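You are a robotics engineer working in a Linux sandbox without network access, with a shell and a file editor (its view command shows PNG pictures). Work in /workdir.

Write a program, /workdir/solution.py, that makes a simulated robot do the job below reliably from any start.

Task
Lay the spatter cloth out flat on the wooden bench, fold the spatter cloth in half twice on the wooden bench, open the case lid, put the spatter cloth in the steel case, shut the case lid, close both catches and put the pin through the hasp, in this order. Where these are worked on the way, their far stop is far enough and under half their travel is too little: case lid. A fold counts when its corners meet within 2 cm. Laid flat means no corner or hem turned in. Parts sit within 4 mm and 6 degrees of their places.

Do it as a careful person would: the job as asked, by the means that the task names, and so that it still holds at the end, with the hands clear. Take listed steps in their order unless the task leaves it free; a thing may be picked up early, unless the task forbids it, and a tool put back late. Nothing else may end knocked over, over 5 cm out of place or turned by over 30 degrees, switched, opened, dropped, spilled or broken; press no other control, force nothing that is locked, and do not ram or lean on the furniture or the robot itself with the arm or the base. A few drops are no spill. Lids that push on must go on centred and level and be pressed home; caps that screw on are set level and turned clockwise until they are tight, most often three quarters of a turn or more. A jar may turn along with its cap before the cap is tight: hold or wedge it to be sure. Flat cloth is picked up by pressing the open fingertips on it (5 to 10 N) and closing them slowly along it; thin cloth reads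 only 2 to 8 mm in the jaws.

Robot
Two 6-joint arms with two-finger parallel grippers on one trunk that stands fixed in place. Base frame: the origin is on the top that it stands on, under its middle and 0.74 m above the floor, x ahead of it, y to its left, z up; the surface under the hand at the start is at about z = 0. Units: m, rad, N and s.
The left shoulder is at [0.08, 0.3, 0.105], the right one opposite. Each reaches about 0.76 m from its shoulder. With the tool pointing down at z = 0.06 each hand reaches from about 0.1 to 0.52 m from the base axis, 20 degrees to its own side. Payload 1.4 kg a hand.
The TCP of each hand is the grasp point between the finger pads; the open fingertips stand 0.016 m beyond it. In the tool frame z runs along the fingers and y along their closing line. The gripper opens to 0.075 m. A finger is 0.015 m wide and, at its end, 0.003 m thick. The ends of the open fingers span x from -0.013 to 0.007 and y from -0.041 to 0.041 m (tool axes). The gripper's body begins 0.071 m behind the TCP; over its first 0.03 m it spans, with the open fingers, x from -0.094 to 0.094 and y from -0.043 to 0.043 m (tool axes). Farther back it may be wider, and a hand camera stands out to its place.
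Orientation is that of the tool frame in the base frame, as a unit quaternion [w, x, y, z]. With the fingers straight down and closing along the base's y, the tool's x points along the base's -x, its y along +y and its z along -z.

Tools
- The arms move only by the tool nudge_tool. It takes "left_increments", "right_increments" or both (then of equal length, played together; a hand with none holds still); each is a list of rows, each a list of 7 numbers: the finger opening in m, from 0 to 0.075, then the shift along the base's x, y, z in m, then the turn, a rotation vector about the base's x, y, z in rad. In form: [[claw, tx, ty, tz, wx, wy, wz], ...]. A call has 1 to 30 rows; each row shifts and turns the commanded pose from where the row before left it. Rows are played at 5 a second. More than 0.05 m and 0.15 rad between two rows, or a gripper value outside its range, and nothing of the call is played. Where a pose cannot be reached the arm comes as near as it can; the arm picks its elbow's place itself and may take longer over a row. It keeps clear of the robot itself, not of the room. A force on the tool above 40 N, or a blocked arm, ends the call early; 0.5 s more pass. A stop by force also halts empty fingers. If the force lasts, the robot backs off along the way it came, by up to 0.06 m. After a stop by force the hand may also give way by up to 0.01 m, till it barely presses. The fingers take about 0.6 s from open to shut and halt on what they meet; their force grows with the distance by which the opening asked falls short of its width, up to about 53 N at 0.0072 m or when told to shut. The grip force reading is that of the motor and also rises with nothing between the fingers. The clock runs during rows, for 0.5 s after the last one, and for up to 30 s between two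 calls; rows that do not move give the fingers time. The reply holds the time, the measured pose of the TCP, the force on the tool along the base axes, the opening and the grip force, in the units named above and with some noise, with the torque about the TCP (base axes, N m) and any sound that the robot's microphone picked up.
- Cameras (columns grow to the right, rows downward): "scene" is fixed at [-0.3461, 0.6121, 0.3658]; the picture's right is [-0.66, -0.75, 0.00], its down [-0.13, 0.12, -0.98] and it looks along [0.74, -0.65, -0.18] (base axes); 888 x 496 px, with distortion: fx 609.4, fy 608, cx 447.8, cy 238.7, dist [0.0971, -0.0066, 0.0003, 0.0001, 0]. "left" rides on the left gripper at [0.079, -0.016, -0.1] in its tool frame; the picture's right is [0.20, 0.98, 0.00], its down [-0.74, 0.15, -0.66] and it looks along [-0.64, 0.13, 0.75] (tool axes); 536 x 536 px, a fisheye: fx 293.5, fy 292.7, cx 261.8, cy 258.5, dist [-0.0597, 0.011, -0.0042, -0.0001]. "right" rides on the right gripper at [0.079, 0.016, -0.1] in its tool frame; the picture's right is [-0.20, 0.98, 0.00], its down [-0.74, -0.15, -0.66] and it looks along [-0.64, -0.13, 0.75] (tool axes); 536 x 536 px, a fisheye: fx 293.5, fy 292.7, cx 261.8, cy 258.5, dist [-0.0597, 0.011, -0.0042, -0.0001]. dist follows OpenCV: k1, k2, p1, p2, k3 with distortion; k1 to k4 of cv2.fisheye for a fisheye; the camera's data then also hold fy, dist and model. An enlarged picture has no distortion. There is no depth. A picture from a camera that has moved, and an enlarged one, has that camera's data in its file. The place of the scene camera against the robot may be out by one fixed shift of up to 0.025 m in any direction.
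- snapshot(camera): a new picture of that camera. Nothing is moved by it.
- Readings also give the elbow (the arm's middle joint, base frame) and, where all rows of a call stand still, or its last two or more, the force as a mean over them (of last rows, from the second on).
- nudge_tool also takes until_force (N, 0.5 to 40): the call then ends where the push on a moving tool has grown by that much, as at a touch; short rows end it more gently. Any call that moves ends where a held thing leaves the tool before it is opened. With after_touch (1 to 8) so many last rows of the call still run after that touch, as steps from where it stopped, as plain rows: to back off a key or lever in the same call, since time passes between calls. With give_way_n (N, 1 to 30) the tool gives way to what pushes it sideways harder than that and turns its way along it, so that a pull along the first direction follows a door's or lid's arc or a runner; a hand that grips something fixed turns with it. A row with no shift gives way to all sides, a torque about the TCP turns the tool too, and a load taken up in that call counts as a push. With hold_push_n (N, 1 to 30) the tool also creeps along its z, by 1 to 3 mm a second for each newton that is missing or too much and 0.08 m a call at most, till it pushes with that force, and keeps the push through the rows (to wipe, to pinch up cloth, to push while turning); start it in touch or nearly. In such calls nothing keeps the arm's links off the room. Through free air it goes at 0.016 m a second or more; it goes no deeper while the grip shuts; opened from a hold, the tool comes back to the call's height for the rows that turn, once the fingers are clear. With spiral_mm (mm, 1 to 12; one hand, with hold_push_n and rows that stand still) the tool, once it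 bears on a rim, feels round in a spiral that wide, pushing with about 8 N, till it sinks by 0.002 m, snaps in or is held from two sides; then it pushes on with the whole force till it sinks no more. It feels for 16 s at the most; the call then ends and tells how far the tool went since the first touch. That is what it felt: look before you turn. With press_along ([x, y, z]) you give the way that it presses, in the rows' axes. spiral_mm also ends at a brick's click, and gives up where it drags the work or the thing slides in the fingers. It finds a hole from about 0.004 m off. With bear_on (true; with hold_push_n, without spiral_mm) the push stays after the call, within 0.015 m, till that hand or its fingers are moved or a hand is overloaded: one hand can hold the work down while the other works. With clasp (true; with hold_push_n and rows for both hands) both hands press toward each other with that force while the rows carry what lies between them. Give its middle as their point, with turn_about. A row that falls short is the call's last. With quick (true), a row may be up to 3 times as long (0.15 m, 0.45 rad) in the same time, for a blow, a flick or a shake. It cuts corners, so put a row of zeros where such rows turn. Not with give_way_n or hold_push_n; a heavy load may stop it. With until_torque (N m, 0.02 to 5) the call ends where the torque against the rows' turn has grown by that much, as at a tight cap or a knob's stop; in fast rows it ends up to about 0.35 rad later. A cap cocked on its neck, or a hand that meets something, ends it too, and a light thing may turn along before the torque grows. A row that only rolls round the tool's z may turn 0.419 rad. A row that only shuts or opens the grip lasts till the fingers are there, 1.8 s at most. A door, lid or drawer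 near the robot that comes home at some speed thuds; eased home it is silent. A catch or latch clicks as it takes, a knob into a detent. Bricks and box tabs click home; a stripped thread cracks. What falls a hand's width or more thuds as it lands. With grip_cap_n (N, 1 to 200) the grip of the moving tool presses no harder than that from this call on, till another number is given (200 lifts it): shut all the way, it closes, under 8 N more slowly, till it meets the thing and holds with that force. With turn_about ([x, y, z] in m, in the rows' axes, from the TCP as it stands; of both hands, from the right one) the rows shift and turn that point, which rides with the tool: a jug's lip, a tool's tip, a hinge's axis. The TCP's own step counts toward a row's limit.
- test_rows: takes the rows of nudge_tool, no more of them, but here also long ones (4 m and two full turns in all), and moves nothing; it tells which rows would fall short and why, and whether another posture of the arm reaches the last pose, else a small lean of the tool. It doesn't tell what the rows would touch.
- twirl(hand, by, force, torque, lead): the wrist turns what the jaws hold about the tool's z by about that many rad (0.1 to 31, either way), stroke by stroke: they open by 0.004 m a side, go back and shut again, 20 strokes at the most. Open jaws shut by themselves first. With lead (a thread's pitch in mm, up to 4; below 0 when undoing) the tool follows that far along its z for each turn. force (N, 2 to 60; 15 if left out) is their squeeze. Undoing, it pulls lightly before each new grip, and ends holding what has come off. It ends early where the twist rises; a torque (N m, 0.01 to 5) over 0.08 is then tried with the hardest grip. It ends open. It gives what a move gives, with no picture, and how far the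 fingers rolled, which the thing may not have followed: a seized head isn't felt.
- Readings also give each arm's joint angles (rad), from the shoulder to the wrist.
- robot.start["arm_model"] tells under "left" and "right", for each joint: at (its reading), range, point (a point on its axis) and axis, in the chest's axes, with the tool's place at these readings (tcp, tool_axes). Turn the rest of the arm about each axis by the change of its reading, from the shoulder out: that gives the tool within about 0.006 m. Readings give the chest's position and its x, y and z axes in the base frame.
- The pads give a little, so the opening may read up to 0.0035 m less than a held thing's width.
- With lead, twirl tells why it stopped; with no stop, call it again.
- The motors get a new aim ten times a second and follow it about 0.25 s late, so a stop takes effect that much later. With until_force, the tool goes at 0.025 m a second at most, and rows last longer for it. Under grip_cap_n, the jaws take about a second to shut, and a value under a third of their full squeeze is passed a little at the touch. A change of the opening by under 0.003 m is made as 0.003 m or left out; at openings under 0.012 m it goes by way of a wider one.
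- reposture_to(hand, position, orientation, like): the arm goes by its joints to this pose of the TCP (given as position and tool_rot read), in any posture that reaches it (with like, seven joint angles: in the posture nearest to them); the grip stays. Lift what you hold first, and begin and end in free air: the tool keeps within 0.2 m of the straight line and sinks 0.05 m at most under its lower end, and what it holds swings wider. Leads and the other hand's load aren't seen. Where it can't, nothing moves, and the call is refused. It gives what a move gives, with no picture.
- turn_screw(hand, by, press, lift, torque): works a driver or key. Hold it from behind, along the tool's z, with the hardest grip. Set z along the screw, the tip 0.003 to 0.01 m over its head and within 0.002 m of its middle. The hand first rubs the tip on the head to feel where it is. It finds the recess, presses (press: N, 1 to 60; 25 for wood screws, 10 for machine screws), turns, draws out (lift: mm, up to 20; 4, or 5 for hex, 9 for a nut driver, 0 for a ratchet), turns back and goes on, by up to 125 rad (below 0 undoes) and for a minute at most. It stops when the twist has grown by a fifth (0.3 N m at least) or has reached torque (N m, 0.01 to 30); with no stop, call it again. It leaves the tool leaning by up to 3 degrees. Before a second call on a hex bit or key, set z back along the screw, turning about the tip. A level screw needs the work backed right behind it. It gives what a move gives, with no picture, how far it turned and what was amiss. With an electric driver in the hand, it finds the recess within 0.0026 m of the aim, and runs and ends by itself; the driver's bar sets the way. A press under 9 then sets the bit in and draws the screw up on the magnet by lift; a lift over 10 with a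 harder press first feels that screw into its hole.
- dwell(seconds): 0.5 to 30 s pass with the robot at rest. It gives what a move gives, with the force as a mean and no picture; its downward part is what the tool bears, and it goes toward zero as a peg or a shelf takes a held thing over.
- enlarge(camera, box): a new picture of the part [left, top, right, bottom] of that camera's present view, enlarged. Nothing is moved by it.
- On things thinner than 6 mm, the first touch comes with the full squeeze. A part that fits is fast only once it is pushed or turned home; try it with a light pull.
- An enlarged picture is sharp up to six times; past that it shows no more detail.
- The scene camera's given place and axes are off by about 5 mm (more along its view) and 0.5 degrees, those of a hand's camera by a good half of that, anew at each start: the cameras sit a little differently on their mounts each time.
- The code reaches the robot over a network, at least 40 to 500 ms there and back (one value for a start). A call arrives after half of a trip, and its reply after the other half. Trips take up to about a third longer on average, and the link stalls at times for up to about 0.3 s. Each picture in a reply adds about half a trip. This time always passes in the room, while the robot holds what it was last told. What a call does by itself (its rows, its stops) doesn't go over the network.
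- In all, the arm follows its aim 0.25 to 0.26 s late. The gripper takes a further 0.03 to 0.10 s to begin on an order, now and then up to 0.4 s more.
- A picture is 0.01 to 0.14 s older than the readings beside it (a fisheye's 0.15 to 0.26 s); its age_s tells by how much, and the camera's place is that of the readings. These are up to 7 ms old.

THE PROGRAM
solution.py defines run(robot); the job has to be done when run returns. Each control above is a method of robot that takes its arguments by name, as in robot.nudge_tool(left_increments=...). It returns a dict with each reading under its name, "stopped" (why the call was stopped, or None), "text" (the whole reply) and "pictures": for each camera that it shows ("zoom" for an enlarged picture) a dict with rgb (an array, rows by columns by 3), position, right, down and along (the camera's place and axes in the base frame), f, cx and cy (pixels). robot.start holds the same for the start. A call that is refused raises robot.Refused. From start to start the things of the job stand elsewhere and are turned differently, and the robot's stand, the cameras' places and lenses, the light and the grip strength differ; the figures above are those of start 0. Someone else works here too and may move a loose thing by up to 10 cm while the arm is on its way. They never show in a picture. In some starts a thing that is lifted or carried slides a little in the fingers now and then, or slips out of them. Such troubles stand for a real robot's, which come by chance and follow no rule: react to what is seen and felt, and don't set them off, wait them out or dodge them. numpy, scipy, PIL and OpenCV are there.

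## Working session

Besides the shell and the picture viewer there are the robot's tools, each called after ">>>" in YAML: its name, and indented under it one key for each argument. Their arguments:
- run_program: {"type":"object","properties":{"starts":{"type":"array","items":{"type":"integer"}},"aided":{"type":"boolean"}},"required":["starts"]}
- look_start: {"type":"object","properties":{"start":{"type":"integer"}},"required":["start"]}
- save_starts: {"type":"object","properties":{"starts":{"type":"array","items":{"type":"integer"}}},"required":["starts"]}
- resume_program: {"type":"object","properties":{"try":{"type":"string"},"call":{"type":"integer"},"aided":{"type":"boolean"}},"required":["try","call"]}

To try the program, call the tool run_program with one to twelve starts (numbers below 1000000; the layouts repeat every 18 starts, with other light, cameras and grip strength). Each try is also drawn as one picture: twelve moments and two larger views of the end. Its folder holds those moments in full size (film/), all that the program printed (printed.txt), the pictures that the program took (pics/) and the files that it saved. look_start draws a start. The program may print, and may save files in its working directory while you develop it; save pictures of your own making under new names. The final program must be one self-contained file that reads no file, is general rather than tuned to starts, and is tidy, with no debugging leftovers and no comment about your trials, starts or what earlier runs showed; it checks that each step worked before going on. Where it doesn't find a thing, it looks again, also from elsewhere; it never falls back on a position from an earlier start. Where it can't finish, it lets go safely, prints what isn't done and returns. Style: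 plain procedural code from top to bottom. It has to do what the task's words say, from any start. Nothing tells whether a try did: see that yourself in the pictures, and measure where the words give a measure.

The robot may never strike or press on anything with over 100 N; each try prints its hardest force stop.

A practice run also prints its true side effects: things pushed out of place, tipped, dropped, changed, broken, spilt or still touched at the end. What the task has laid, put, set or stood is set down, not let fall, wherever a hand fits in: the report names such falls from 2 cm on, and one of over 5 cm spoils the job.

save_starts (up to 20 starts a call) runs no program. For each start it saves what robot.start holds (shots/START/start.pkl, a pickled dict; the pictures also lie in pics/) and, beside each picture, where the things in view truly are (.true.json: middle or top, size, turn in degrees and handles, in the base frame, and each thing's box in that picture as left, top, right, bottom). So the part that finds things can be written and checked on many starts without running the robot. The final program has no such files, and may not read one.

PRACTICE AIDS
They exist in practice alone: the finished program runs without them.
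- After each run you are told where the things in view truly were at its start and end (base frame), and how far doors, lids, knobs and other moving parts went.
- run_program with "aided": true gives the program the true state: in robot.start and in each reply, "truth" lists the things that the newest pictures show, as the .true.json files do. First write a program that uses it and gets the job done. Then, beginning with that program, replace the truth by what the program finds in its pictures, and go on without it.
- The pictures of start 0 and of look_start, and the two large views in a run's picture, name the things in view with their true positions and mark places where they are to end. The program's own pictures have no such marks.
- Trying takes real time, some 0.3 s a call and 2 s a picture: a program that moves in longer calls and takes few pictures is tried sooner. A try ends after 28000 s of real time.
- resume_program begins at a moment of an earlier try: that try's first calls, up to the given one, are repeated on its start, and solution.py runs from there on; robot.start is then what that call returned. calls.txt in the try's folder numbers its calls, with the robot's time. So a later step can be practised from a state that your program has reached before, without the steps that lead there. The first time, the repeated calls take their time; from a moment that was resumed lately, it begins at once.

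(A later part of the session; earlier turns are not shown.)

```bash
cd /workdir; grep -v -E "^\[[0-9]+ t=[0-9]+ w=[0-9]+\]     |  view " runs/050_start202/log.txt | cut -c1-230 | head -60; cat dev/v31.py
```

```text
[4 t=6 w=6] start 202
[7 t=9 w=14] pin? [-0.2192,0.032,0.0075] 0.4496 151 0.01188
[8 t=9 w=16] pin? [-0.2189,0.0331,0.0075] 0.5118 151 0.01277
[8 t=9 w=16] pin [-0.002,-0.0012,-0.0005] 151.3 63
[8 t=9 w=16] INSET 0.036
[15 t=20 w=35] STATE flat 0.29 0.056 [[0.013,-0.222,0.005],[0.074,-0.363,0.001],[0.036,-0.317,0.032],[-0.142,-0.256,0.001]] pairs mm [154.0,191.0,159.0,67.0,101.0,241.0]
[15 t=20 w=35] flat? 0.2776 [0.208,0.0706,0.2067,0.1322] [0.2366,0.2205]
[15 t=20 w=35] turn 1.916 0.008672
[31 t=50 w=109] STATE turned 0.4 0.051 [[-0.155,-0.262,0.001],[0.049,-0.242,0.001],[-0.045,-0.27,0.029],[-0.173,-0.403,0.001]] pairs mm [205.0,187.0,142.0,102.0,114.0,274.0]
[31 t=50 w=109] to_turn 0.6192
[31 t=50 w=109] turn 0.7121 0.00347
[45 t=78 w=169] STATE turned 0.41 0.042 [[-0.168,-0.281,0.014],[0.007,-0.214,0.001],[-0.084,-0.28,0.026],[-0.152,-0.442,0.001]] pairs mm [188.0,177.0,162.0,115.0,85.0,278.0]
[45 t=78 w=169] to_turn 0.2702
[45 t=78 w=169] flat? 0.3965 [0.2012,0.1885,0.1961,0.1294] [0.2329,0.2707]
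[45 t=78 w=169] ends 0.1917 c0:35 4.5 1 c3:4 2.797 0.06832
[45 t=78 w=170] drag left -0.09706 [-0.1792,-0.2728,0.0] [-0.2285,-0.199,0.0] right 0.003918 [-0.1442,-0.4349,0.0] [-0.2285,-0.461,0.0]
[87 t=144 w=300] STATE near 0.56 0.041 [[-0.217,-0.209,0.001],[-0.011,-0.189,0.001],[-0.134,-0.265,0.019],[-0.242,-0.449,0.001]] pairs mm [207.0,214.0,241.0,146.0,102.0,348.0]
[87 t=144 w=300] flat? 0.5396 [0.238,0.2544,0.2455,0.149] [0.2772,0.3402]
[87 t=144 w=300] ends 0.2638 c0:47 4.532 0.03058 c3:3 1.824 0.01298
[87 t=144 w=301] drag left -0.1171 [-0.2416,-0.1999,-0.0] [-0.2585,-0.199,0.0] right 0.06864 [-0.2293,-0.4358,-0.0] [-0.2485,-0.461,0.0]
[127 t=210 w=468] STATE near 0.59 0.043 [[-0.228,-0.212,0.001],[-0.013,-0.188,0.001],[-0.138,-0.269,0.016],[-0.254,-0.462,0.001]] pairs mm [216.0,226.0,251.0,150.0,108.0,365.0]
[127 t=210 w=468] flat? 0.5772 [0.2403,0.2581,0.2648,0.1491] [0.2803,0.3552]
[127 t=210 w=468] ends 0.264 c0:31 4.5 1 c3:2 2.125 0.01288
[127 t=210 w=469] drag left -0.1023 [-0.2422,-0.2148,0.0] [-0.2585,-0.199,0.0] right 0.08986 [-0.2406,-0.4485,-0.0] [-0.2485,-0.461,0.0]
[167 t=271 w=575] STATE near 0.58 0.044 [[-0.24,-0.195,0.001],[-0.019,-0.183,0.001],[-0.146,-0.261,0.015],[-0.263,-0.447,0.001]] pairs mm [221.0,220.0,253.0,150.0,116.0,359.0]
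[167 t=271 w=575] flat? 0.5743 [0.246,0.2591,0.2581,0.1541] [0.283,0.356]
[167 t=271 w=576] ends 0.2572 c0:31 4.5 1 c3:3 1.674 0.0126
[167 t=271 w=577] take 14.17 0 0 0
[176 t=285 w=598] STATE near 0.58 0.044 [[-0.24,-0.195,0.001],[-0.019,-0.183,0.001],[-0.146,-0.261,0.015],[-0.263,-0.447,0.001]] pairs mm [221.0,220.0,253.0,150.0,116.0,359.0]
[176 t=285 w=598] flat? 0.5732 [0.2501,0.2522,0.2604,0.1501] [0.284,0.3538]
[176 t=285 w=598] ends 0.2544 c0:34 4.5 1 c3:4 1.554 0.01232
[176 t=285 w=599] drag left -0.06456 [-0.2592,-0.2088,0.0] [-0.2592,-0.199,0.0] right 0.02941 [-0.252,-0.433,0.0] [-0.252,-0.461,0.0]
[214 t=345 w=693] STATE near 0.59 0.043 [[-0.24,-0.198,0.001],[-0.018,-0.184,0.001],[-0.147,-0.264,0.014],[-0.272,-0.45,0.001]] pairs mm [222.0,224.0,254.0,152.0,115.0,368.0]
[214 t=345 w=693] flat? 0.5624 [0.2443,0.244,0.2706,0.1401] [0.2786,0.3516]
[214 t=345 w=693] ends 0.2467 c0:36 4.5 1 c3:3 1.651 0.01233
[214 t=345 w=694] drag left 0.05992 [-0.214,-0.234,0.0] [-0.1908,-0.234,0.0] right 0.06912 [-0.2127,-0.4207,0.0] [-0.1895,-0.4207,0.0]
[239 t=395 w=774] STATE near 0.57 0.043 [[-0.229,-0.206,0.001],[-0.018,-0.184,0.001],[-0.13,-0.266,0.019],[-0.256,-0.449,0.001]] pairs mm [212.0,223.0,244.0,140.0,117.0,356.0]
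[239 t=395 w=774] flat? 0.5444 [0.2378,0.2352,0.2485,0.154] [0.2714,0.3421]
[239 t=395 w=774] ends 0.2454 c0:30 4.5 1 c3:3 1.586 0.01368
[239 t=395 w=775] take 6.6 0 0 0
[248 t=412 w=799] STATE near 0.57 0.043 [[-0.229,-0.206,0.001],[-0.018,-0.184,0.001],[-0.13,-0.266,0.019],[-0.256,-0.449,0.001]] pairs mm [212.0,223.0,244.0,140.0,117.0,356.0]
[248 t=412 w=799] flat? 0.5588 [0.2441,0.2372,0.2463,0.1622] [0.2739,0.3491]
[248 t=412 w=800] ends 0.2439 c0:33 4.5 1 c3:3 1.969 0.01309
[248 t=412 w=800] drag left -0.08092 [-0.2472,-0.2208,0.0] [-0.2585,-0.199,0.0] right 0.05389 [-0.2447,-0.4342,-0.0] [-0.2485,-0.461,0.0]
[285 t=469 w=901] STATE near 0.63 0.044 [[-0.239,-0.18,0.001],[-0.016,-0.185,0.001],[-0.143,-0.267,0.016],[-0.261,-0.462,0.001]] pairs mm [223.0,228.0,283.0,152.0,130.0,370.0]
[285 t=469 w=901] flat? 0.6162 [0.2531,0.2804,0.2625,0.1551] [0.2965,0.3629]
[285 t=469 w=902] ends 0.2822 c0:39 2.586 0.01225 c3:2 2.063 0.01365
[285 t=469 w=902] take 1.568 1 0.1445 0.03304
Traceback (most recent call last):
  File "solution.py", line 2272, in run
    try: main(robot)
         ~~~~^^^^^^^
  File "solution.py", line 2318, in main
    fold_twice(); note('END')
    ~~~~~~~~~~^^
  File "solution.py", line 1691, in fold_twice
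    mask = lay_flat()
  File "solution.py", line 1417, in lay_flat
    held, clean = take_near_corners(views, mask)
                  ~~~~~~~~~~~~~~~~~^^^^^^^^^^^^^
# raw views of tagged states: RUN TAGS starts
import sys
exec(open('/workdir/dev/al2.py').read()); use('b_calib','c_move','d_hold','e_see')
run,tags=int(sys.argv[1]),sys.argv[2].split(','); rows=[]
for s in sys.argv[3:]:
    V=load(run,int(s)); row=[]
    for t in tags:
        off=0
        if '+' in t: t,off=t.split('+')[0],int(t.split('+')[1])
        k=[i for i,v in enumerate(V) if v.get('tag')==t]
        im=cv2.resize(bgr(V[k[0]+off],f'{s} {t}+{off}')[40:500,38:498],(330,330)) if k else np.zeros((330,330,3),np.uint8)
        cv2.putText(im,f'{s} {t}+{off}',(4,16),0,.55,(255,255,255),2); row.append(im)
    rows.append(np.hstack(row))
cv2.imwrite('/workdir/dev/a.png',np.vstack(rows))
```

```bash
cd /workdir; cat > /tmp/k1.py <<'E'
import re,glob
rows=[]
for d in sorted(glob.glob('/workdir/runs/04[4-7]_start*')+glob.glob('/workdir/runs/050_start*')):
    ins=.018; span=None
    for l in open(d+'/log.txt'):
        m=re.match(r'\[\d+ t=(\d+) w=\d+\] (\S+) (.*)',l)
        if not m: continue
        r=m[3].split()
        if m[2]=='INSET': ins=float(r[0])
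        if m[2]=='ends': span=float(r[0])
        if m[2]=='take': rows.append((span-2*ins,span,ins,float(r[0]),r[1],d[14:]))
for r in sorted(rows):
    if r[0]<.24 or r[3]>2: print('%.3f %.3f %.3f %.2f %s %s'%r)
E
python3 /tmp/k1.py; cat src/d_hold.py
```

```text
0.114 0.150 0.018 1.96 1 045_start10
0.173 0.245 0.036 6.60 0 050_start202
0.180 0.216 0.018 0.11 1 045_start7
0.185 0.257 0.036 14.17 0 050_start202
0.194 0.266 0.036 0.89 1 050_start211
0.206 0.242 0.018 3.44 0 044_start112
0.207 0.279 0.036 0.40 1 050_start207
0.208 0.264 0.028 0.09 1 050_start201
0.210 0.246 0.018 2.41 0 045_start115
0.210 0.282 0.036 1.57 1 050_start202
0.215 0.251 0.018 19.41 0 046_start108
0.217 0.289 0.036 0.15 1 050_start207
0.223 0.295 0.036 0.99 1 050_start215
0.224 0.296 0.036 0.33 1 050_start199
0.225 0.297 0.036 0.09 1 050_start205
0.227 0.283 0.028 0.32 1 050_start214
0.227 0.299 0.036 0.29 1 050_start211
0.233 0.269 0.018 0.21 1 045_start121
0.233 0.269 0.018 0.60 1 045_start0
0.234 0.290 0.028 0.14 1 050_start204
0.238 0.274 0.018 0.53 1 047_start206
0.238 0.294 0.028 0.21 1 050_start214
0.239 0.275 0.018 0.44 1 045_start116


# ---------------------------------------------------------------- taking and carrying

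HOVER = 0.06
RELEASE = 0.029  # from this height the pinched pleat springs open as it lands


def heading(v):
    return np.arctan2(v[..., 1], v[..., 0])


def level(angle):
    """The level unit vector with this heading."""
    return np.stack([np.cos(angle), np.sin(angle), 0 * angle], -1)


def wrap(angle, period=2 * np.pi):
    return (angle + period / 2) % period - period / 2


def strain(hand, q, grip, want=0.015, **room):
    """A cost that is nil where the arm has room in its joints and round it, and passes 1 where it has too little."""
    return (np.maximum(0.16 - joint_room(q), 0) / 0.09) ** 4 + (
        np.maximum(want - clearance(hand, q, grip, **room), 0) / (want - 0.004)) ** 4


def stance(hand, point, closing, grip, tilt=0.0, toward=(0, 0, 0), camera=(0, 0, 0), **room):
    """The best tool axes for a pinch at a point along the heading `closing`, and their cost.

    The fingertips are level, or by `tilt` the one ahead is higher. If they can, they point down and so far `toward`,
    and the hand's camera stands out to the side `camera`."""
    yaw, lean = (a.ravel() for a in np.meshgrid(closing + np.radians(np.arange(0, 360, 5)), np.arange(-0.75, 0.8, 0.05)))
    R = hand_axes(yaw, lean)
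    cost = size(R[..., 2] * [1, 1, 0] - toward) ** 2 + 8 * wrap(yaw + np.pi / 2 - closing, np.pi) ** 2
    cost += size(np.array(camera)) * (R[..., 0] @ camera < 0)
    R, cost = spin(tilt * level(closing - np.pi / 2)) @ R[cost < 2], cost[cost < 2]
    for rise in (0, HOVER):
        q = joints_at(hand, point + rise * UP, R)
        cost = cost + strain(hand, q, grip, **room) + 0.015 * np.nan_to_num((q[:, 4:] ** 2).sum(1))
    return R[np.argmin(cost)], cost.min()


def stances(points, closings, grip, tilts, cameras_out=0):
    """The tool axes for hands that pinch at the same time and keep clear of each other, and the greater cost."""
    axes, costs, other = {}, {}, False
    for hand in ("left", "right", "left"):
        across = points[OTHER[hand]] - points[hand]
        toward = unit(across) * max(0, 6 * (0.205 - size(across)))
        axes[hand], costs[hand] = stance(hand, points[hand], closings[hand], grip, tilts[hand], toward,
                                         -cameras_out * unit(across), other=other)
        other = joints_at(hand, points[hand] + HOVER / 2 * UP, axes[hand])
    return axes, max(costs.values())


def hover(hand, point, R, opening):
    travel(hand, joints_at(hand, point + HOVER * UP, R), grip=opening)


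def bear_down(points, push):
    """From above them, set the fingertips on these points and press."""
    follow({hand: line(hand, point + 0.012 * UP) for hand, point in points.items()}, 0.02)
    settle({hand: point + 0.009 * UP for hand, point in points.items()}, 0.002)
    shift(points, -0.012 * UP, 0.007)
    play({hand: [[S.grip[hand], 0, 0, 0, 0, 0, 0]] * 5 for hand in points}, hold_push_n=push, press_along=[0, 0, -1])


def pinch(points, push=7):
    """From above it, press the open fingertips on the cloth and close them along it. True if cloth is then held."""
    bear_down(points, push)
    for hand in points: look(hand)  # dev
    for _ in range(3):
        steps = np.arange(0, max(map(width, points)) - 0.003, 0.004)[::-1]
        rows = [[opening, 0, 0, 0, 0, 0, 0] for opening in [*steps, 0]]
        if not play(dict.fromkeys(points, rows), hold_push_n=push, press_along=[0, 0, -1]):
            break
    S.held.update({hand: tip_pose(hand)[1] for hand in points})
    S.touched.update({hand: tip_pose(hand)[0][2] for hand in points})
    ease(points, 0.015)
    for hand in points: look(hand); note("pinched", hand, width(hand))  # dev
    return all(map(holds, points))


def undo_pinch(hands, opening, push=7):
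    """Press pinched cloth back on the bench and open the fingertips along it, so that it lies flat again."""
    bear_down({hand: tip_pose(hand)[0] * [1, 1, 0] for hand in hands}, push)
    rows = [[step, 0, 0, 0, 0, 0, 0] for step in np.arange(0.012, opening, 0.004)]
    play(dict.fromkeys(hands, rows), hold_push_n=push, press_along=[0, 0, -1])
    shift(hands, 0.09 * UP, 0.04)


def holds(hand):
    return width(hand) > 0.00025


def ease(hands, height, within=0.006):
    """Take the push off the bench."""
    aims = {hand: tip_pose(hand)[0] * [1, 1, 0] + height * UP for hand in hands}
    shift(hands, (0.012 + height) * UP)
    settle(aims, within)


def plan_carry(hand, route, beside):
    """Joint readings that take the fingertips along a route, the jaws kept square to the cloth as the arm allows."""
    start, R = tip_pose(hand)
    points = through([start, *route], 6)
    turning = Rotation.from_matrix(S.held[hand] @ R.T).as_rotvec()
    wishes = spin(np.linspace(0, 1, len(points))[:, None] * turning) @ R
    path = [joints(hand)]
    for k, (point, wish) in enumerate(zip(points[1:], wishes[1:]), 1):
        hem, other = np.cross(wish[:, 1], UP), beside is not None and beside[k]
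        for spread in (0.4, 0.12, 0.03):
            tries = spin(np.linspace(0, spread, 120)[:, None] * S.random.normal(size=(120, 3))) @ R
            q = joints_at(hand, point, tries)
            cost = 0.6 * angle_between(tries, wish) ** 2 + 2 * size(hem @ (tries - wish)) ** 2 + 0.2 * size(q - path[-1]) ** 2
            best = np.argmin(np.nan_to_num(cost + strain(hand, q, S.grip[hand], 0.02, other=other), nan=1e9))
            R = tries[best]
        path.append(q[best])


def carry(routes, step=0.02, **options):
    """Take the hands along their routes, turning them to the axes in S.held."""
    paths = {}
    for hand in ("left", "right", "left") if len(routes) > 1 else routes:
        paths[hand] = plan_carry(hand, routes[hand], paths.get(OTHER[hand]))
    for hand, path in paths.items():  # dev
        note("carry", hand, "room", joint_room(path).min(), "clear", clearance(hand, path, 0, other=paths.get(OTHER[hand], False)).min(), "jump", abs(np.diff(path, axis=0)).max(), "z", forward(hand, path[-1])[1][:, 2].round(2), "y", forward(hand, path[-1])[1][:, 1].round(2))  # dev
    return follow({hand: through(path, 4) for hand, path in paths.items()}, step, **options)


def turn_held(hands, angle):
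    S.held.update({hand: turn(2, wrap(angle)) @ S.held[hand] for hand in hands})


def between_hands():
    return tip_pose("right")[0] - tip_pose("left")[0]


def abreast(x, y, z, span):
    """Places for the two hands side by side about a point of the bench's frame."""
    return {hand: at_bench(x, y + SIDE[hand] * span / 2, z) for hand in SIDE}


def stretch(most):
    """Move the hands apart till the cloth between them is taut. Returns how far apart they then are."""
    way = unit(between_hands())
    while size(between_hands()) < most:
        stopped = play({hand: [[0, *(-0.003 * SIDE[hand] * way), 0, 0, 0], [0] * 7, [0] * 7] for hand in SIDE})
        pull = np.subtract(S.reply["left_force"], S.reply["right_force"]) @ way / 2
        note("span", size(between_hands()), "pull", pull)  # dev
        if stopped or pull > 3:
            break
    return size(between_hands())


def let_go(hands, opening=0.06):
    """Open the fingers where they are and lift them clear."""
    fingers(hands, [0.012, opening / 2, opening, opening])
    aims = {hand: tip_pose(hand)[0] + 0.07 * UP for hand in hands}
    carry({hand: [aim] for hand, aim in aims.items()})
    for hand, aim in aims.items():
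        if tip_pose(hand)[0][2] < aim[2] - 0.03:  # the robot stops both hands when one comes too near to its base
            carry({hand: [aim + [0.03, 0, 0]]})


def put_down():
    """Lower what the hands hold till it rests on something, and let go of it."""
    for hand in SIDE:
        if S.grip[hand] == 0 and holds(hand):
            shift([hand], -max(tip_pose(hand)[0][2] - 0.02, 0.001) * UP, 0.02, until_force=8)
    for hand in SIDE:
        fingers([hand], [max(S.grip[hand], 0.04)] * 2, grip_cap_n=200)
        if tip_pose(hand)[0][2] < 0.15:
            shift([hand], 0.07 * UP)


@contextlib.contextmanager
def another_try():
    """If the steps within fail, put down what is held and go on."""
    try:
        yield
    except (Failed, S.robot.Refused):
        note("FAILED", traceback.format_exc()[-400:])  # dev
        put_down()
```

```bash
cd /workdir; for s in 214 211 210; do echo == $s; grep -v -E "^\[[0-9]+ t=[0-9]+ w=[0-9]+\]     |  view |pin" runs/050_start$s/log.txt | grep -v "^  " | cut -c1-200 | head -48; done
```

```text
== 214
[4 t=6 w=7] start 214
[8 t=9 w=15] INSET 0.028
[15 t=25 w=35] STATE flat 0.28 0.051 [[0.008,-0.262,0.001],[-0.004,-0.411,0.001],[-0.001,-0.331,0.047],[-0.122,-0.208,0.001]] pairs mm [149.0,179.0,141.0,92.0,83.0,235.0]
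[15 t=25 w=35] flat? 0.2736 [0.1838,0.0871,0.21,0.1378] [0.231,0.219]
[15 t=25 w=35] turn 2.3 0.01136
[31 t=62 w=118] STATE turned 0.35 0.047 [[-0.05,-0.203,0.001],[0.115,-0.283,0.001],[0.025,-0.27,0.047],[-0.105,-0.42,0.001]] pairs mm [183.0,204.0,224.0,102.0,111.0,259.0]
[31 t=62 w=118] to_turn 0.4138
[31 t=62 w=118] flat? 0.3361 [0.1798,0.2197,0.092,0.199] [0.2348,0.2547]
[31 t=62 w=119] ends 0.223 c0:5 3.112 0.01725 c3:4 1.605 0.01204
[31 t=62 w=119] drag left -0.1057 [-0.0406,-0.2244,0.0] [-0.1173,-0.199,0.0] right -0.09058 [-0.0894,-0.4134,-0.0] [-0.1244,-0.461,0.0]
[69 t=120 w=248] STATE near 0.53 0.038 [[-0.129,-0.178,0.002],[0.113,-0.279,0.001],[-0.04,-0.283,0.017],[-0.132,-0.47,0.001]] pairs mm [262.0,209.0,292.0,154.0,138.0,311.0]
[69 t=120 w=248] flat? 0.5195 [0.1892,0.288,0.0921,0.2656] [0.3053,0.3074]
[69 t=120 w=248] ends 0.2941 c0:4 2.833 0.0235 c3:5 1.759 0.009846
[69 t=120 w=249] take 0.2084 1 -0.1341 -0.03637
[72 t=129 w=259] corner_near 12.31 [-0.0023,0.0018,0.0]
[73 t=129 w=260] corner_near 3.675 [-0.0005,-0.0005,0.0]
[87 t=148 w=319] LAY True True
[87 t=148 w=320] carry left room 0.1414 clear 0.0192 jump 0.1448 z [0.8,-0.17,-0.58] y [0.59,0.05,0.8]
[87 t=148 w=320] carry right room 0.1426 clear 0.0192 jump 0.1862 z [0.52,0.36,-0.77] y [-0.82,-0.02,-0.57]
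[89 t=154 w=338] span 0.2312 pull 1.191
[90 t=155 w=344] span 0.2341 pull 1.794
[91 t=157 w=348] span 0.2363 pull 2.179
[92 t=158 w=352] span 0.2371 pull 3.587
[93 t=158 w=354] carry left room 0.1463 clear 0.07041 jump 0.06286 z [0.77,-0.16,-0.62] y [0.63,0.03,0.78]
[93 t=158 w=354] carry right room 0.121 clear 0.07041 jump 0.0286 z [0.48,0.36,-0.8] y [-0.85,-0.02,-0.52]
[98 t=163 w=372] carry left room 0.078 clear 0.01846 jump 0.09139 z [0.02,0.04,-1.0] y [1.0,0.08,0.03]
[98 t=163 w=372] carry right room 0.131 clear 0.01602 jump 0.1473 z [-0.28,0.37,-0.88] y [-0.96,-0.04,0.29]
[103 t=174 w=413] carry left room 0.1454 clear 0.01839 jump 0.04734 z [0.05,-0.01,-1.0] y [1.0,0.08,0.05]
[103 t=174 w=413] carry right room 0.1094 clear 0.01642 jump 0.3689 z [0.12,0.25,-0.96] y [-0.67,0.74,0.1]
[113 t=200 w=448] STATE flat 0.94 0.04 [[-0.2,-0.193,0.001],[0.074,-0.214,0.04],[0.101,-0.483,0.001],[-0.2,-0.46,0.001]] pairs mm [278.0,302.0,267.0,273.0,418.0,370.0]
[113 t=200 w=448] flat? 0.9513 [0.285,0.268,0.2999,0.2963] [0.4165,0.3954]
[113 t=200 w=449] hem 4.877 -1.507 c3:8 c2:4
[113 t=200 w=449] hem 7.225 -3.047 c2:4 c1:59
[113 t=200 w=449] hem 8.016 0.006573 c0:2 c3:8
[113 t=200 w=449] hem 13.68 1.566 c1:59 c0:2
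[113 t=200 w=449] flat? 0.9513 [0.285,0.268,0.2999,0.2963] [0.4165,0.3954]
[113 t=200 w=449] ends 0.2761 c0:2 3.325 0.03899 c3:8 2.753 0.01267
[113 t=200 w=449] drag left 0.008125 [-0.1391,-0.2214,0.0] [-0.0765,-0.2214,0.0] right 0.06849 [-0.141,-0.4375,0.0] [-0.0783,-0.4375,0.0]
[136 t=248 w=538] STATE near 0.85 0.037 [[-0.155,-0.177,0.001],[0.107,-0.185,0.009],[0.106,-0.485,0.001],[-0.147,-0.466,0.001]] pairs mm [262.0,254.0,289.0,300.0,404.0,379.0]
[136 t=248 w=538] flat? 0.8719 [0.264,0.2861,0.2539,0.304] [0.4017,0.383]
[136 t=248 w=538] ends 0.2902 c0:1 2.671 0.01042 c3:1 4.5 1
[136 t=248 w=538] drag left -0.1175 [-0.14,-0.1926,0.0] [-0.1573,-0.199,0.0] right 0.1485 [-0.1332,-0.4522,0.0] [-0.1373,-0.461,0.0]
[178 t=318 w=648] STATE near 0.86 0.037 [[-0.164,-0.181,0.001],[0.107,-0.185,0.009],[0.106,-0.485,0.001],[-0.151,-0.462,0.001]] pairs mm [271.0,258.0,281.0,300.0,407.0,379.0]
[178 t=318 w=648] flat? 0.8731 [0.272,0.2802,0.2561,0.3031] [0.4039,0.382]
[178 t=318 w=649] ends 0.2831 c0:0 2.802 0.02143 c3:2 2.695 0.01191
[178 t=318 w=649] take 0.3204 1 -0.0004166 -0.1916
[181 t=329 w=660] corner_near 9.988 [-0.0045,0.0015,0.0]
[182 t=329 w=661] corner_near 28.6 [-0.0017,-0.0034,0.0]
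== 211
[4 t=6 w=6] start 211
[40 t=64 w=87] INSET 0.036
[45 t=73 w=104] STATE flat 0.24 0.064 [[0.025,-0.3,0.001],[0.054,-0.44,0.001],[0.011,-0.315,0.022],[-0.096,-0.28,0.001]] pairs mm [143.0,115.0,123.0,134.0,29.0,219.0]
[45 t=73 w=104] flat? 0.2372 [0.1801,0.0709,0.1973,0.1242] [0.2172,0.2039]
[45 t=73 w=104] turn 2.16 0.008896
[59 t=100 w=168] STATE turned 0.3 0.045 [[-0.086,-0.241,0.001],[0.055,-0.27,0.001],[-0.106,-0.334,0.007],[-0.155,-0.391,0.001]] pairs mm [144.0,75.0,165.0,173.0,95.0,242.0]
[59 t=100 w=168] to_turn 0.4816
[59 t=100 w=168] flat? 0.2861 [0.1168,0.2007,0.0981,0.2031] [0.2235,0.2334]
[59 t=100 w=169] ends 0.166 c0:3 4.5 1 c3:4 1.719 0.02498
[59 t=100 w=169] drag left -0.0969 [-0.0722,-0.2588,0.0] [-0.1697,-0.199,0.0] right -0.03649 [-0.1371,-0.3885,-0.0] [-0.1721,-0.461,0.0]
[99 t=168 w=294] STATE near 0.5 0.045 [[-0.177,-0.179,0.001],[0.051,-0.271,0.001],[-0.164,-0.359,0.003],[-0.192,-0.446,0.001]] pairs mm [246.0,91.0,267.0,232.0,180.0,299.0]
[99 t=168 w=294] flat? 0.485 [0.2451,0.2643,0.1,0.2257] [0.2811,0.2964]
[99 t=168 w=294] ends 0.2681 c0:7 2.958 0.01672 c3:4 1.8 0.0166
[99 t=168 w=294] drag left -0.1174 [-0.1665,-0.1939,-0.0] [-0.2015,-0.199,0.0] right 0.02607 [-0.178,-0.4349,-0.0] [-0.1897,-0.461,0.0]
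[141 t=234 w=426] STATE near 0.55 0.049 [[-0.204,-0.19,0.001],[0.051,-0.271,0.001],[-0.177,-0.371,0.003],[-0.204,-0.457,0.001]] pairs mm [268.0,90.0,267.0,249.0,183.0,316.0]
[141 t=234 w=426] flat? 0.5467 [0.2363,0.264,0.0992,0.2514] [0.2899,0.3085]
[141 t=234 w=426] ends 0.266 c0:7 2.799 0.01845 c3:2 1.507 0.01405
[141 t=234 w=426] take 0.8867 1 0.1548 -0.09366
[144 t=246 w=440] corner_near 80.16 [-0.0055,-0.0007,0.0]
[145 t=246 w=441] corner_near 8.072 [-0.0007,-0.0025,0.0]
[157 t=259 w=493] LAY True False
[157 t=259 w=494] carry left room 0.1417 clear 0.02855 jump 0.176 z [0.76,-0.27,-0.59] y [0.59,-0.09,0.81]
[157 t=259 w=494] carry right room 0.1428 clear 0.01884 jump 0.212 z [0.51,0.44,-0.74] y [-0.84,0.07,-0.54]
[159 t=266 w=511] span 0.1948 pull -1.106
[160 t=267 w=515] span 0.2007 pull 0.008936
[161 t=268 w=518] span 0.2048 pull 2.016
[162 t=270 w=522] span 0.2102 pull 2.007
[163 t=271 w=526] span 0.2138 pull 1.888
[164 t=272 w=530] span 0.2144 pull 2.822
[165 t=273 w=533] span 0.2169 pull 3.183
[166 t=273 w=535] carry left room 0.1393 clear 0.07822 jump 0.08498 z [0.73,-0.28,-0.63] y [0.64,-0.04,0.76]
[166 t=273 w=535] carry right room 0.103 clear 0.07822 jump 0.04629 z [0.48,0.43,-0.76] y [-0.87,0.1,-0.49]
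[170 t=278 w=550] carry left room 0.1494 clear 0.04328 jump 0.09397 z [0.01,-0.06,-1.0] y [1.0,0.01,0.01]
[170 t=278 w=550] carry right room 0.145 clear 0.01745 jump 0.1073 z [-0.0,0.5,-0.87] y [-1.0,0.08,0.05]
[174 t=288 w=578] carry left room 0.2111 clear 0.04441 jump 0.05658 z [0.03,-0.08,-1.0] y [1.0,0.02,0.03]
[174 t=288 w=578] carry right room 0.129 clear 0.0152 jump 0.1861 z [0.11,0.36,-0.93] y [-0.98,0.17,-0.05]
[185 t=319 w=611] STATE flat 0.97 0.016 [[-0.221,-0.17,0.001],[0.08,-0.172,0.001],[0.077,-0.472,0.001],[-0.224,-0.463,0.008]] pairs mm [301.0,301.0,293.0,300.0,424.0,421.0]
[185 t=319 w=611] flat? 0.9713 [0.294,0.2931,0.3001,0.295] [0.4179,0.418]
[185 t=319 w=611] ridge1 0.06221 [0.0217,0.9885,-0.1494] [-0.0033,-0.1494,-0.9888] [-0.0219,-0.9998,-0.0] [0.0,0.0,-1.0] {'left': 0.0, 'right': -0.0025} {'left': 0.0, 'right': 0.0}
[188 t=329 w=620] hems left [145.5,155.5] true [-149.0,-147.0,152.0,154.0] 0.047
[188 t=329 w=620] on_edge left 4.5
[189 t=329 w=621] hems right [152.5,150.0] true [-152.0,-150.0,149.0,151.0] 0.0468
[189 t=329 w=621] on_edge right 6.5
[202 t=346 w=665] hems left [117.1667,133.0455] true [-138.0,-111.0,120.0,128.0] 0.0025
[202 t=346 w=665] MISS1 left 15.88 250.2 0.0025 False
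[203 t=346 w=667] hems right [135.0,130.625] true [-127.0,-100.0,131.0,139.0] 0.0023
[203 t=346 w=667] MISS1 right -4.375 265.6 0.0023 False
[210 t=362 w=707] FAILED Traceback (most recent call last):
== 210
[4 t=6 w=7] start 210
[8 t=10 w=16] INSET 0.028
[15 t=25 w=37] STATE flat 0.31 0.051 [[-0.02,-0.272,0.001],[0.045,-0.418,0.002],[-0.067,-0.328,0.035],[-0.152,-0.296,0.001]] pairs mm [160.0,97.0,134.0,147.0,81.0,232.0]
[15 t=25 w=37] flat? 0.2986 [0.1841,0.0912,0.2181,0.1266] [0.2293,0.2255]
[15 t=25 w=38] turn 2.011 0.008733
[32 t=59 w=112] STATE turned 0.35 0.036 [[-0.228,-0.291,0.002],[-0.061,-0.21,0.005],[-0.12,-0.357,0.02],[-0.128,-0.446,0.001]] pairs mm [186.0,91.0,184.0,159.0,128.0,245.0]
[32 t=59 w=112] to_turn -0.1708
[32 t=59 w=112] flat? 0.3487 [0.1811,0.1858,0.1568,0.146] [0.2277,0.243]
[32 t=59 w=112] ends 0.1867 c0:5 3.692 0.0652 c3:6 1.794 0.01626
[32 t=59 w=113] drag left 0.1872 [-0.2174,-0.2952,-0.0] [-0.235,-0.199,0.0] right -0.0003467 [-0.1177,-0.435,-0.0] [-0.225,-0.461,0.0]
[55 t=93 w=180] FAILED ~~^^^^^^^^^^^^^^^^^^^^^^^^^^^^^^^^^^^^^^^^^
<run_path>.Failed: a place is out of reach

[66 t=117 w=220] STATE flat 0.36 0.037 [[-0.228,-0.291,0.002],[-0.061,-0.21,0.003],[-0.122,-0.359,0.019],[-0.134,-0.451,0.001]] pairs mm [186.0,95.0,186.0,162.0,127.0,252.0]
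[66 t=117 w=220] flat? 0.3638 [0.1843,0.1856,0.163,0.1499] [0.2297,0.2506]
[66 t=117 w=220] hem 11.26 -0.5359 c0:6 c3:6
[66 t=117 w=220] hem 11.71 1.123 c1:4 c0:6
[66 t=117 w=220] hem 16.67 -2.847 c3:6 c1:4
[66 t=117 w=220] flat? 0.3638 [0.1843,0.1856,0.163,0.1499] [0.2297,0.2506]
[66 t=117 w=221] ends 0.1881 c0:6 3.214 0.04268 c3:6 2.063 0.01421
[66 t=117 w=221] drag left 0.2914 [-0.2109,-0.2946,0.0] [-0.235,-0.199,0.0] right -0.005827 [-0.1228,-0.4402,0.0] [-0.225,-0.461,0.0]
[107 t=183 w=352] STATE near 0.51 0.038 [[-0.245,-0.174,0.004],[-0.046,-0.211,0.001],[-0.199,-0.368,0.014],[-0.235,-0.472,0.001]] pairs mm [202.0,111.0,298.0,220.0,200.0,322.0]
[107 t=183 w=352] flat? 0.512 [0.1981,0.2952,0.0935,0.2846] [0.3226,0.3179]
[107 t=183 w=352] ends 0.3027 c0:4 3.144 0.01555 c3:5 2.396 0.01468
[107 t=183 w=353] take 0.04302 1 -0.1235 -0.03367
[110 t=193 w=366] corner_near 42.62 [-0.0022,0.0037,0.0]
[111 t=193 w=367] corner_near 12.75 [0.0005,-0.0015,0.0]
[123 t=211 w=441] LAY True True
[123 t=211 w=442] carry left room 0.1435 clear 0.04491 jump 0.1842 z [0.82,-0.44,-0.36] y [0.41,0.02,0.91]
[123 t=211 w=442] carry right room 0.1443 clear 0.02522 jump 0.2055 z [0.6,-0.05,-0.8] y [0.8,0.01,0.6]
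[125 t=218 w=465] span 0.2341 pull 1.292
[126 t=219 w=469] span 0.24 pull 1.653
[127 t=220 w=472] span 0.2445 pull 2.151
[128 t=221 w=476] span 0.246 pull 3.149
[129 t=221 w=478] carry left room 0.1404 clear 0.0746 jump 0.05994 z [0.82,-0.42,-0.38] y [0.46,0.1,0.88]
[129 t=221 w=478] carry right room 0.114 clear 0.0746 jump 0.03958 z [0.56,-0.06,-0.82] y [0.82,0.02,0.56]
[133 t=226 w=492] carry left room 0.1484 clear 0.03715 jump 0.07853 z [0.07,-0.27,-0.96] y [1.0,0.03,0.06]
[133 t=226 w=492] carry right room 0.136 clear 0.0377 jump 0.1106 z [0.06,-0.05,-1.0] y [1.0,0.01,0.06]
[139 t=243 w=534] carry left room 0.2165 clear 0.03295 jump 0.06991 z [0.11,-0.31,-0.94] y [0.99,0.04,0.1]
[139 t=243 w=534] carry right room 0.2629 clear 0.03691 jump 0.06196 z [0.09,-0.06,-0.99] y [1.0,0.01,0.09]
[149 t=262 w=561] STATE flat 0.99 0.01 [[-0.275,-0.18,0.001],[0.026,-0.181,0.001],[0.026,-0.485,0.001],[-0.273,-0.473,0.001]] pairs mm [301.0,299.0,293.0,304.0,429.0,418.0]
[149 t=262 w=561] flat? 0.988 [0.295,0.291,0.2982,0.302] [0.4243,0.4144]
[149 t=262 w=562] ridge1 0.2171 [-0.0862,0.9354,-0.3429] [0.0315,-0.3414,-0.9394] [0.0047,-0.9987,0.05] [0.0002,-0.05,-0.9988] {'left': 0.0, 'right': -0.0025} {'left': 0.0, 'right': 0.0}
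[152 t=272 w=574] hems left [158.5,142.5556] true [-150.0,-148.0,151.0,151.0] 0.047
[152 t=272 w=574] on_edge left 7.5
[153 t=272 w=575] hems right [150.5385,153.7692] true [-147.0,-146.0,153.0,154.0] 0.047
[153 t=272 w=575] on_edge right 9.5
[166 t=289 w=626] hems left [128.9,128.0] true [-123.0,-115.0,128.0,135.0] 0.0026
```

```bash
cd /workdir; cat src/e_see.py; grep -h "in case" runs/047_start*/log.txt
```

```text
# ---------------------------------------------------------------- seeing the cloth

CLOTH = 0.303  # its side
CELL = 0.001
MAP_X, MAP_Y = np.arange(-0.40, 0.25, CELL), np.arange(-0.70, 0.0, CELL)  # in the bench's frame


def tints(view):
    """How much redder than green, and how much greener than blue, each pixel is; and the same for the wood."""
    rgb = np.log(cv2.GaussianBlur(view["rgb"].astype(np.float32), (0, 0), 0.8) + 3)
    red, yellow = rgb[..., 0] - rgb[..., 1], rgb[..., 1] - rgb[..., 2]
    wood = (red > 0.08) & (red < 0.33) & (yellow > 0.2) & (yellow < 0.55)
    usual = (np.median(red[wood]), np.median(yellow[wood])) if wood.sum() > 3000 else (0.2, 0.35)
    return red - usual[0], yellow - usual[1]


def orangeness(view):
    """About 1 on the cloth and 0 on the wood."""
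    red, yellow = tints(view)
    return np.where(red > yellow + 0.4, 0, (red - 0.4 * yellow) / 0.21)


def wooden(view):
    red, yellow = tints(view)
    return (abs(red) < 0.1) & (abs(yellow) < 0.17) & (orangeness(view) < 0.5)


def unhidden(view):
    """The pixels that are inside the lens's circle and not behind the fingers or an arm."""
    mask = np.zeros(view["rgb"].shape[:2], np.uint8)
    cv2.circle(mask, (int(view["cx"]), int(view["cy"])), 272, 1, -1)
    mask[:3] = mask[:, :3] = mask[:, -3:] = mask[355:] = 0
    p, R = true_tool(view["hand"], view["q"], S.errors[view["hand"]])
    finger = np.array([[0.009, -0.002, 0.019], [0.009, 0.006, 0.019], [0.009, 0.03, -0.054], [0.009, 0.03, -0.07],
                       [-0.05, -0.002, -0.06], [-0.013, -0.002, 0.016]]) + [0, view["grip"] / 2, 0]
    for side in (1, -1):
        cv2.fillPoly(mask, [project(view, p + (finger * [1, side, 1]) @ R.T).round().astype(np.int32)], 0)
    small = rays(view, np.mgrid[0:mask.shape[0]:4, 0:mask.shape[1]:4][::-1].transpose(1, 2, 0) + 1.5)
    hidden = behind_arms(view["eye"], small.reshape(-1, 3), *view["arms"]).reshape(small.shape[:2])
    return mask * ~cv2.resize(hidden.astype(np.uint8), mask.shape[::-1], interpolation=cv2.INTER_NEAREST).astype(bool)


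def map_points(z=0.001):
    return at_bench(MAP_X[:, None], MAP_Y, z)


def from_map(pixels, z=0.001):
    return at_bench(MAP_X[0] + CELL * pixels[..., 1], MAP_Y[0] + CELL * pixels[..., 0], z)


def cloth_map(views, z=0.001):
    """The bench cells that the cloth covers in every view that shows them."""
    points = map_points(z)
    seen = [sample(view, unhidden(view), points) > 0.99 for view in views]
    orange = np.min([np.where(s, sample(view, orangeness(view), points), 9) for view, s in zip(views, seen)], 0)
    seen = np.any(seen, 0)
    mask = cv2.morphologyEx((seen & (orange > 0.5)).astype(np.uint8), cv2.MORPH_CLOSE, np.ones((5, 5)))
    parts = blobs(mask, 3000)
    return cv2.drawContours(0 * mask, [outline(parts[0])], -1, 1, -1) if parts else None


def corners_of(mask):
    """The sharp, square corners of an outline, each with its two straight edges and how far these run."""
    line = from_map(outline(mask).astype(float))
    run = np.r_[0, np.cumsum(size(np.diff(line[::5], axis=0)))]
    line = np.stack([np.interp(np.arange(0, run[-1], CELL), np.interp(np.arange(len(line)) / 5, np.arange(len(run)), run), c)
                     for c in line.T], -1)
    ahead, behind = unit(np.roll(line, -18, 0) - line), unit(np.roll(line, 18, 0) - line)
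    sharp = np.where(np.cross(ahead, behind)[:, 2] > 0, (ahead * behind).sum(1), -1)
    found = []
    for k in np.nonzero((sharp > -0.55) & (sharp >= np.max([np.roll(sharp, s) for s in range(-14, 15)], 0)))[0]:
        edges = []
        for way in (1, -1):
            side = line[(k + way * np.arange(4, 330)) % len(line)]
            for count in (22, 30, 45, 70, 100, 130, 160, 190, 210, 230, 250, 270, 290):
                middle = side[:count].mean(0)
                along = np.linalg.svd(side[:count] - middle, full_matrices=False)[2][0]
                bow = size(np.cross(side[:count] - middle, along)).max()
                if count > 22 and bow > 0.0015 + 0.015 * count * CELL:
                    break
                if count <= 45:
                    edge = dict(middle=middle, along=along * np.sign(along @ (middle - line[k])), bow=bow)
                edge["run"] = (count + 4) * CELL
            edges.append(edge)
        a, b = edges
        skew = np.arcsin(np.clip(a["along"] @ b["along"], -1, 1))
        if abs(skew) < 0.6:
            gone = np.linalg.lstsq(np.c_[a["along"], -b["along"]], b["middle"] - a["middle"], rcond=None)[0][0]
            point = a["middle"] + gone * a["along"]
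            doubt = abs(skew) / 0.2 + size(line - point).min() / 0.004 + (a["bow"] + b["bow"]) / 0.004
            found.append(dict(point=point, edges=edges, inward=unit(a["along"] + b["along"]), doubt=doubt))
    return found


def roughness(view, points):
    """How strongly the cloth's shading breaks at a grid of points 1 mm apart: hems and creases stand out."""
    shade = np.log(sample(view, view["rgb"].sum(-1, dtype=np.float32), points) + 10)
    return abs(cv2.GaussianBlur(shade, (0, 0), 1.2) - cv2.GaussianBlur(shade, (0, 0), 3))


def corners_in(view):
    """The corners that one view shows clear of anything that hides the cloth, with how rough each is."""
    mask, found = cloth_map([view]), []
    for corner in [] if mask is None else corners_of(mask):
        a, b = (edge["along"] for edge in corner["edges"])
        steps = np.arange(-0.006, 0.06, CELL)
        patch = corner["point"] + steps[:, None, None] * a + steps[:, None] * b
        seen = sample(view, unhidden(view), patch) > 0.99
        if seen[:25, :25].all():
            inner = roughness(view, patch[10:, 10:])[3:-10, 3:-10][seen[13:-10, 13:-10]]
            found.append(dict(corner, rough=np.percentile(inner, 97)))
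    return found


def sure_corners(views):
    """The corners on which views from different sides agree, and which so lie on the bench; the surest first."""
    sightings = sorted((c for view in views for c in corners_in(view)), key=lambda c: c["doubt"])
    sure = []
    while sightings:
        first = sightings[0]
        alike = [size(c["point"] - first["point"]) < 0.01 and c["inward"] @ first["inward"] > 0.9 for c in sightings]
        group = [c for c, same in zip(sightings, alike) if same]
        sightings = [c for c, same in zip(sightings, alike) if not same]
        if len(group) > 1:
            points, rough = np.array([c["point"] for c in group]), min(c["rough"] for c in group)
            doubt = np.mean([c["doubt"] for c in group]) + size(points.std(0)) / 0.003 + min(rough / 0.06, 1.5)
            sure.append(dict(first, point=points.mean(0), rough=rough, doubt=doubt))
    return sorted(sure, key=lambda c: c["doubt"])


def survey(middle):
    """Views of the cloth, sought first about `middle`, that show all its rim twice; and its outline."""
    park("left")
    views, spots = [], square(middle, 0.36)
    for _ in range(4):
        views.append(look_over("right", spots, views))
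        mask = cloth_map(views)
        if mask is None:
            spots = square(middle, 0.5, 7)
            continue
        rim = outline(cv2.dilate(mask, np.ones((15, 15))))
        spots = from_map(rim[::len(rim) // 36])
        if (np.sum([shows("right", view["q"], spots)[0] for view in views], 0) >= 2).all():
            break
    if mask is None:
        raise Failed("the cloth was not found")
    return views, mask


def rim_of(mask):
    return from_map(outline(mask).astype(float))


def middle_of(mask):
    return from_map(np.argwhere(mask).mean(0)[::-1], 0)


def edge_of(mask, outward):
    """Where an outline ends along `outward` from its middle."""
    rim = rim_of(mask) - middle_of(mask)
    ends = rim[abs(rim @ np.cross(UP, outward)) < 0.025] @ outward
    return middle_of(mask) + np.percentile(ends[ends > 0], 70) * outward


def reach_of(view, point, outward, steps, lines):
    """How far a view shows the cloth to reach from a point along `outward`; NaN if it shows no edge within the steps.

    The edge is traced on parallel lines that start so far beside the point."""
    grid = point * [1, 1, 0] + CELL * UP + steps[:, None] * outward + lines[:, None]
    seen, cloth = sample(view, unhidden(view), grid) > 0.99, sample(view, orangeness(view), grid) > 0.5
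    edge = (cloth & seen)[:, :-6] & np.all([(seen & ~cloth)[:, k:k - 6] for k in range(1, 6)], 0)
    found = edge.any(1)
    ends = steps[np.argmax(edge[found] * np.arange(edge.shape[1]), 1)] + CELL / 2
    return theilslopes(ends, lines[found] @ np.cross(UP, outward), method="joint")[1] if found.sum() > 5 else np.nan


def corner_near(view, point, inward, reach=0.03):
    """The square corner that a view shows about a point, as (place, inward), or None."""
    steps, fits = np.arange(-reach, reach + 0.02, CELL), []
    orange, clear = np.clip(orangeness(view), 0, 1), unhidden(view)
    for angle in np.arange(-0.3, 0.31, 0.05):
        a, b = level(heading(inward) + angle - np.pi / 4), level(heading(inward) + angle + np.pi / 4)
        patch = point + steps[:, None, None] * a + steps[:, None] * b
        seen = (sample(view, clear, patch) > 0.99) & (size(patch - point - 0.01 * inward) < reach + 0.008)
        votes = (2 * sample(view, orange, patch) - 1) * seen
        within = votes[::-1, ::-1].cumsum(0).cumsum(1)[::-1, ::-1]
        i, j = np.unravel_index(np.argmax(within), within.shape)
        wrong = np.maximum(votes, 0).sum() - within[i, j]
        edges = min(seen[max(i - 3, 0), j:j + 25].sum(), seen[i:i + 25, max(j - 3, 0)].sum())
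        if min(i, j) > 2 and edges > 8 and within[i, j] > 120 and wrong < 0.15 * within[i, j]:
            fits.append((wrong, patch[i, j] - CELL / 2 * (a + b), unit(a + b)))
    note("corner_near", *((min(f[0] for f in fits), min(fits, key=lambda fit: fit[0])[1] - point) if fits else ()))  # dev
    return min(fits, key=lambda fit: fit[0])[1:] if fits else None


def into_cloth(corners):
    """The way into the cloth from the hem between a left and a right corner."""
    return np.cross(UP, unit(corners["right"] - corners["left"]) * [1, 1, 0])


def bundle(mask):
    """The least rectangle round an outline: its corners from the near left one counterclockwise, and its sides."""
    box = from_map(cv2.boxPoints(cv2.minAreaRect(outline(mask))))
    box = box[np.argsort((heading(box - box.mean(0)) - S.bench[2] - np.pi / 2) % (2 * np.pi))]
    return box, size(box[[1, 3]] - box[0])


def outer_corners(mask):
    """The points of an outline that reach farthest toward the corners of its rectangle, in the same order."""
    rim, (box, _) = rim_of(mask), bundle(mask)
    sides = unit(box - np.roll(box, 1, 0))
    return rim[np.argmax(rim @ (sides - np.roll(sides, -1, 0)).T, 0)] * [1, 1, 0]


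def spread_of(mask):
    """The share of the whole cloth's area that an outline covers."""
    return mask.sum() * (CELL / CLOTH) ** 2


def fill_of(mask):
    """The share of the least rectangle round it that an outline covers."""
    return mask.sum() * CELL ** 2 / bundle(mask)[1].prod()


def turn_between(before, after):
    """By how much an outline has turned counterclockwise since an earlier one."""
    angles, reaches = np.radians(np.arange(0, 360, 5)), []
    for mask in (before, after):
        rim = rim_of(mask) - middle_of(mask)
        reaches.append([(size(rim) * (abs(wrap(heading(rim) - angle)) < 0.07)).max() for angle in angles])
    steps = np.arange(-4, 28)
    return angles[1] * steps[np.argmax([np.corrcoef(np.roll(reaches[0], k), reaches[1])[0, 1] for k in steps])]
[391 t=655 w=1365] in case 0.01647 1.882e-05
[412 t=790 w=1641] in case 0.01426 0
[314 t=545 w=1140] in case 0.01376 0
[433 t=730 w=1429] in case 4.402e-05 2.036e-05
[312 t=521 w=1177] in case 0.01422 0
[383 t=652 w=1324] in case 0.01379 1.217e-05
[546 t=962 w=2101] in case 0.0144 1.531e-05
[608 t=1070 w=2364] in case 0.01368 0
[357 t=643 w=1354] in case 0.01328 1.914e-05
[483 t=874 w=1990] in case 0.01383 1.287e-05
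```

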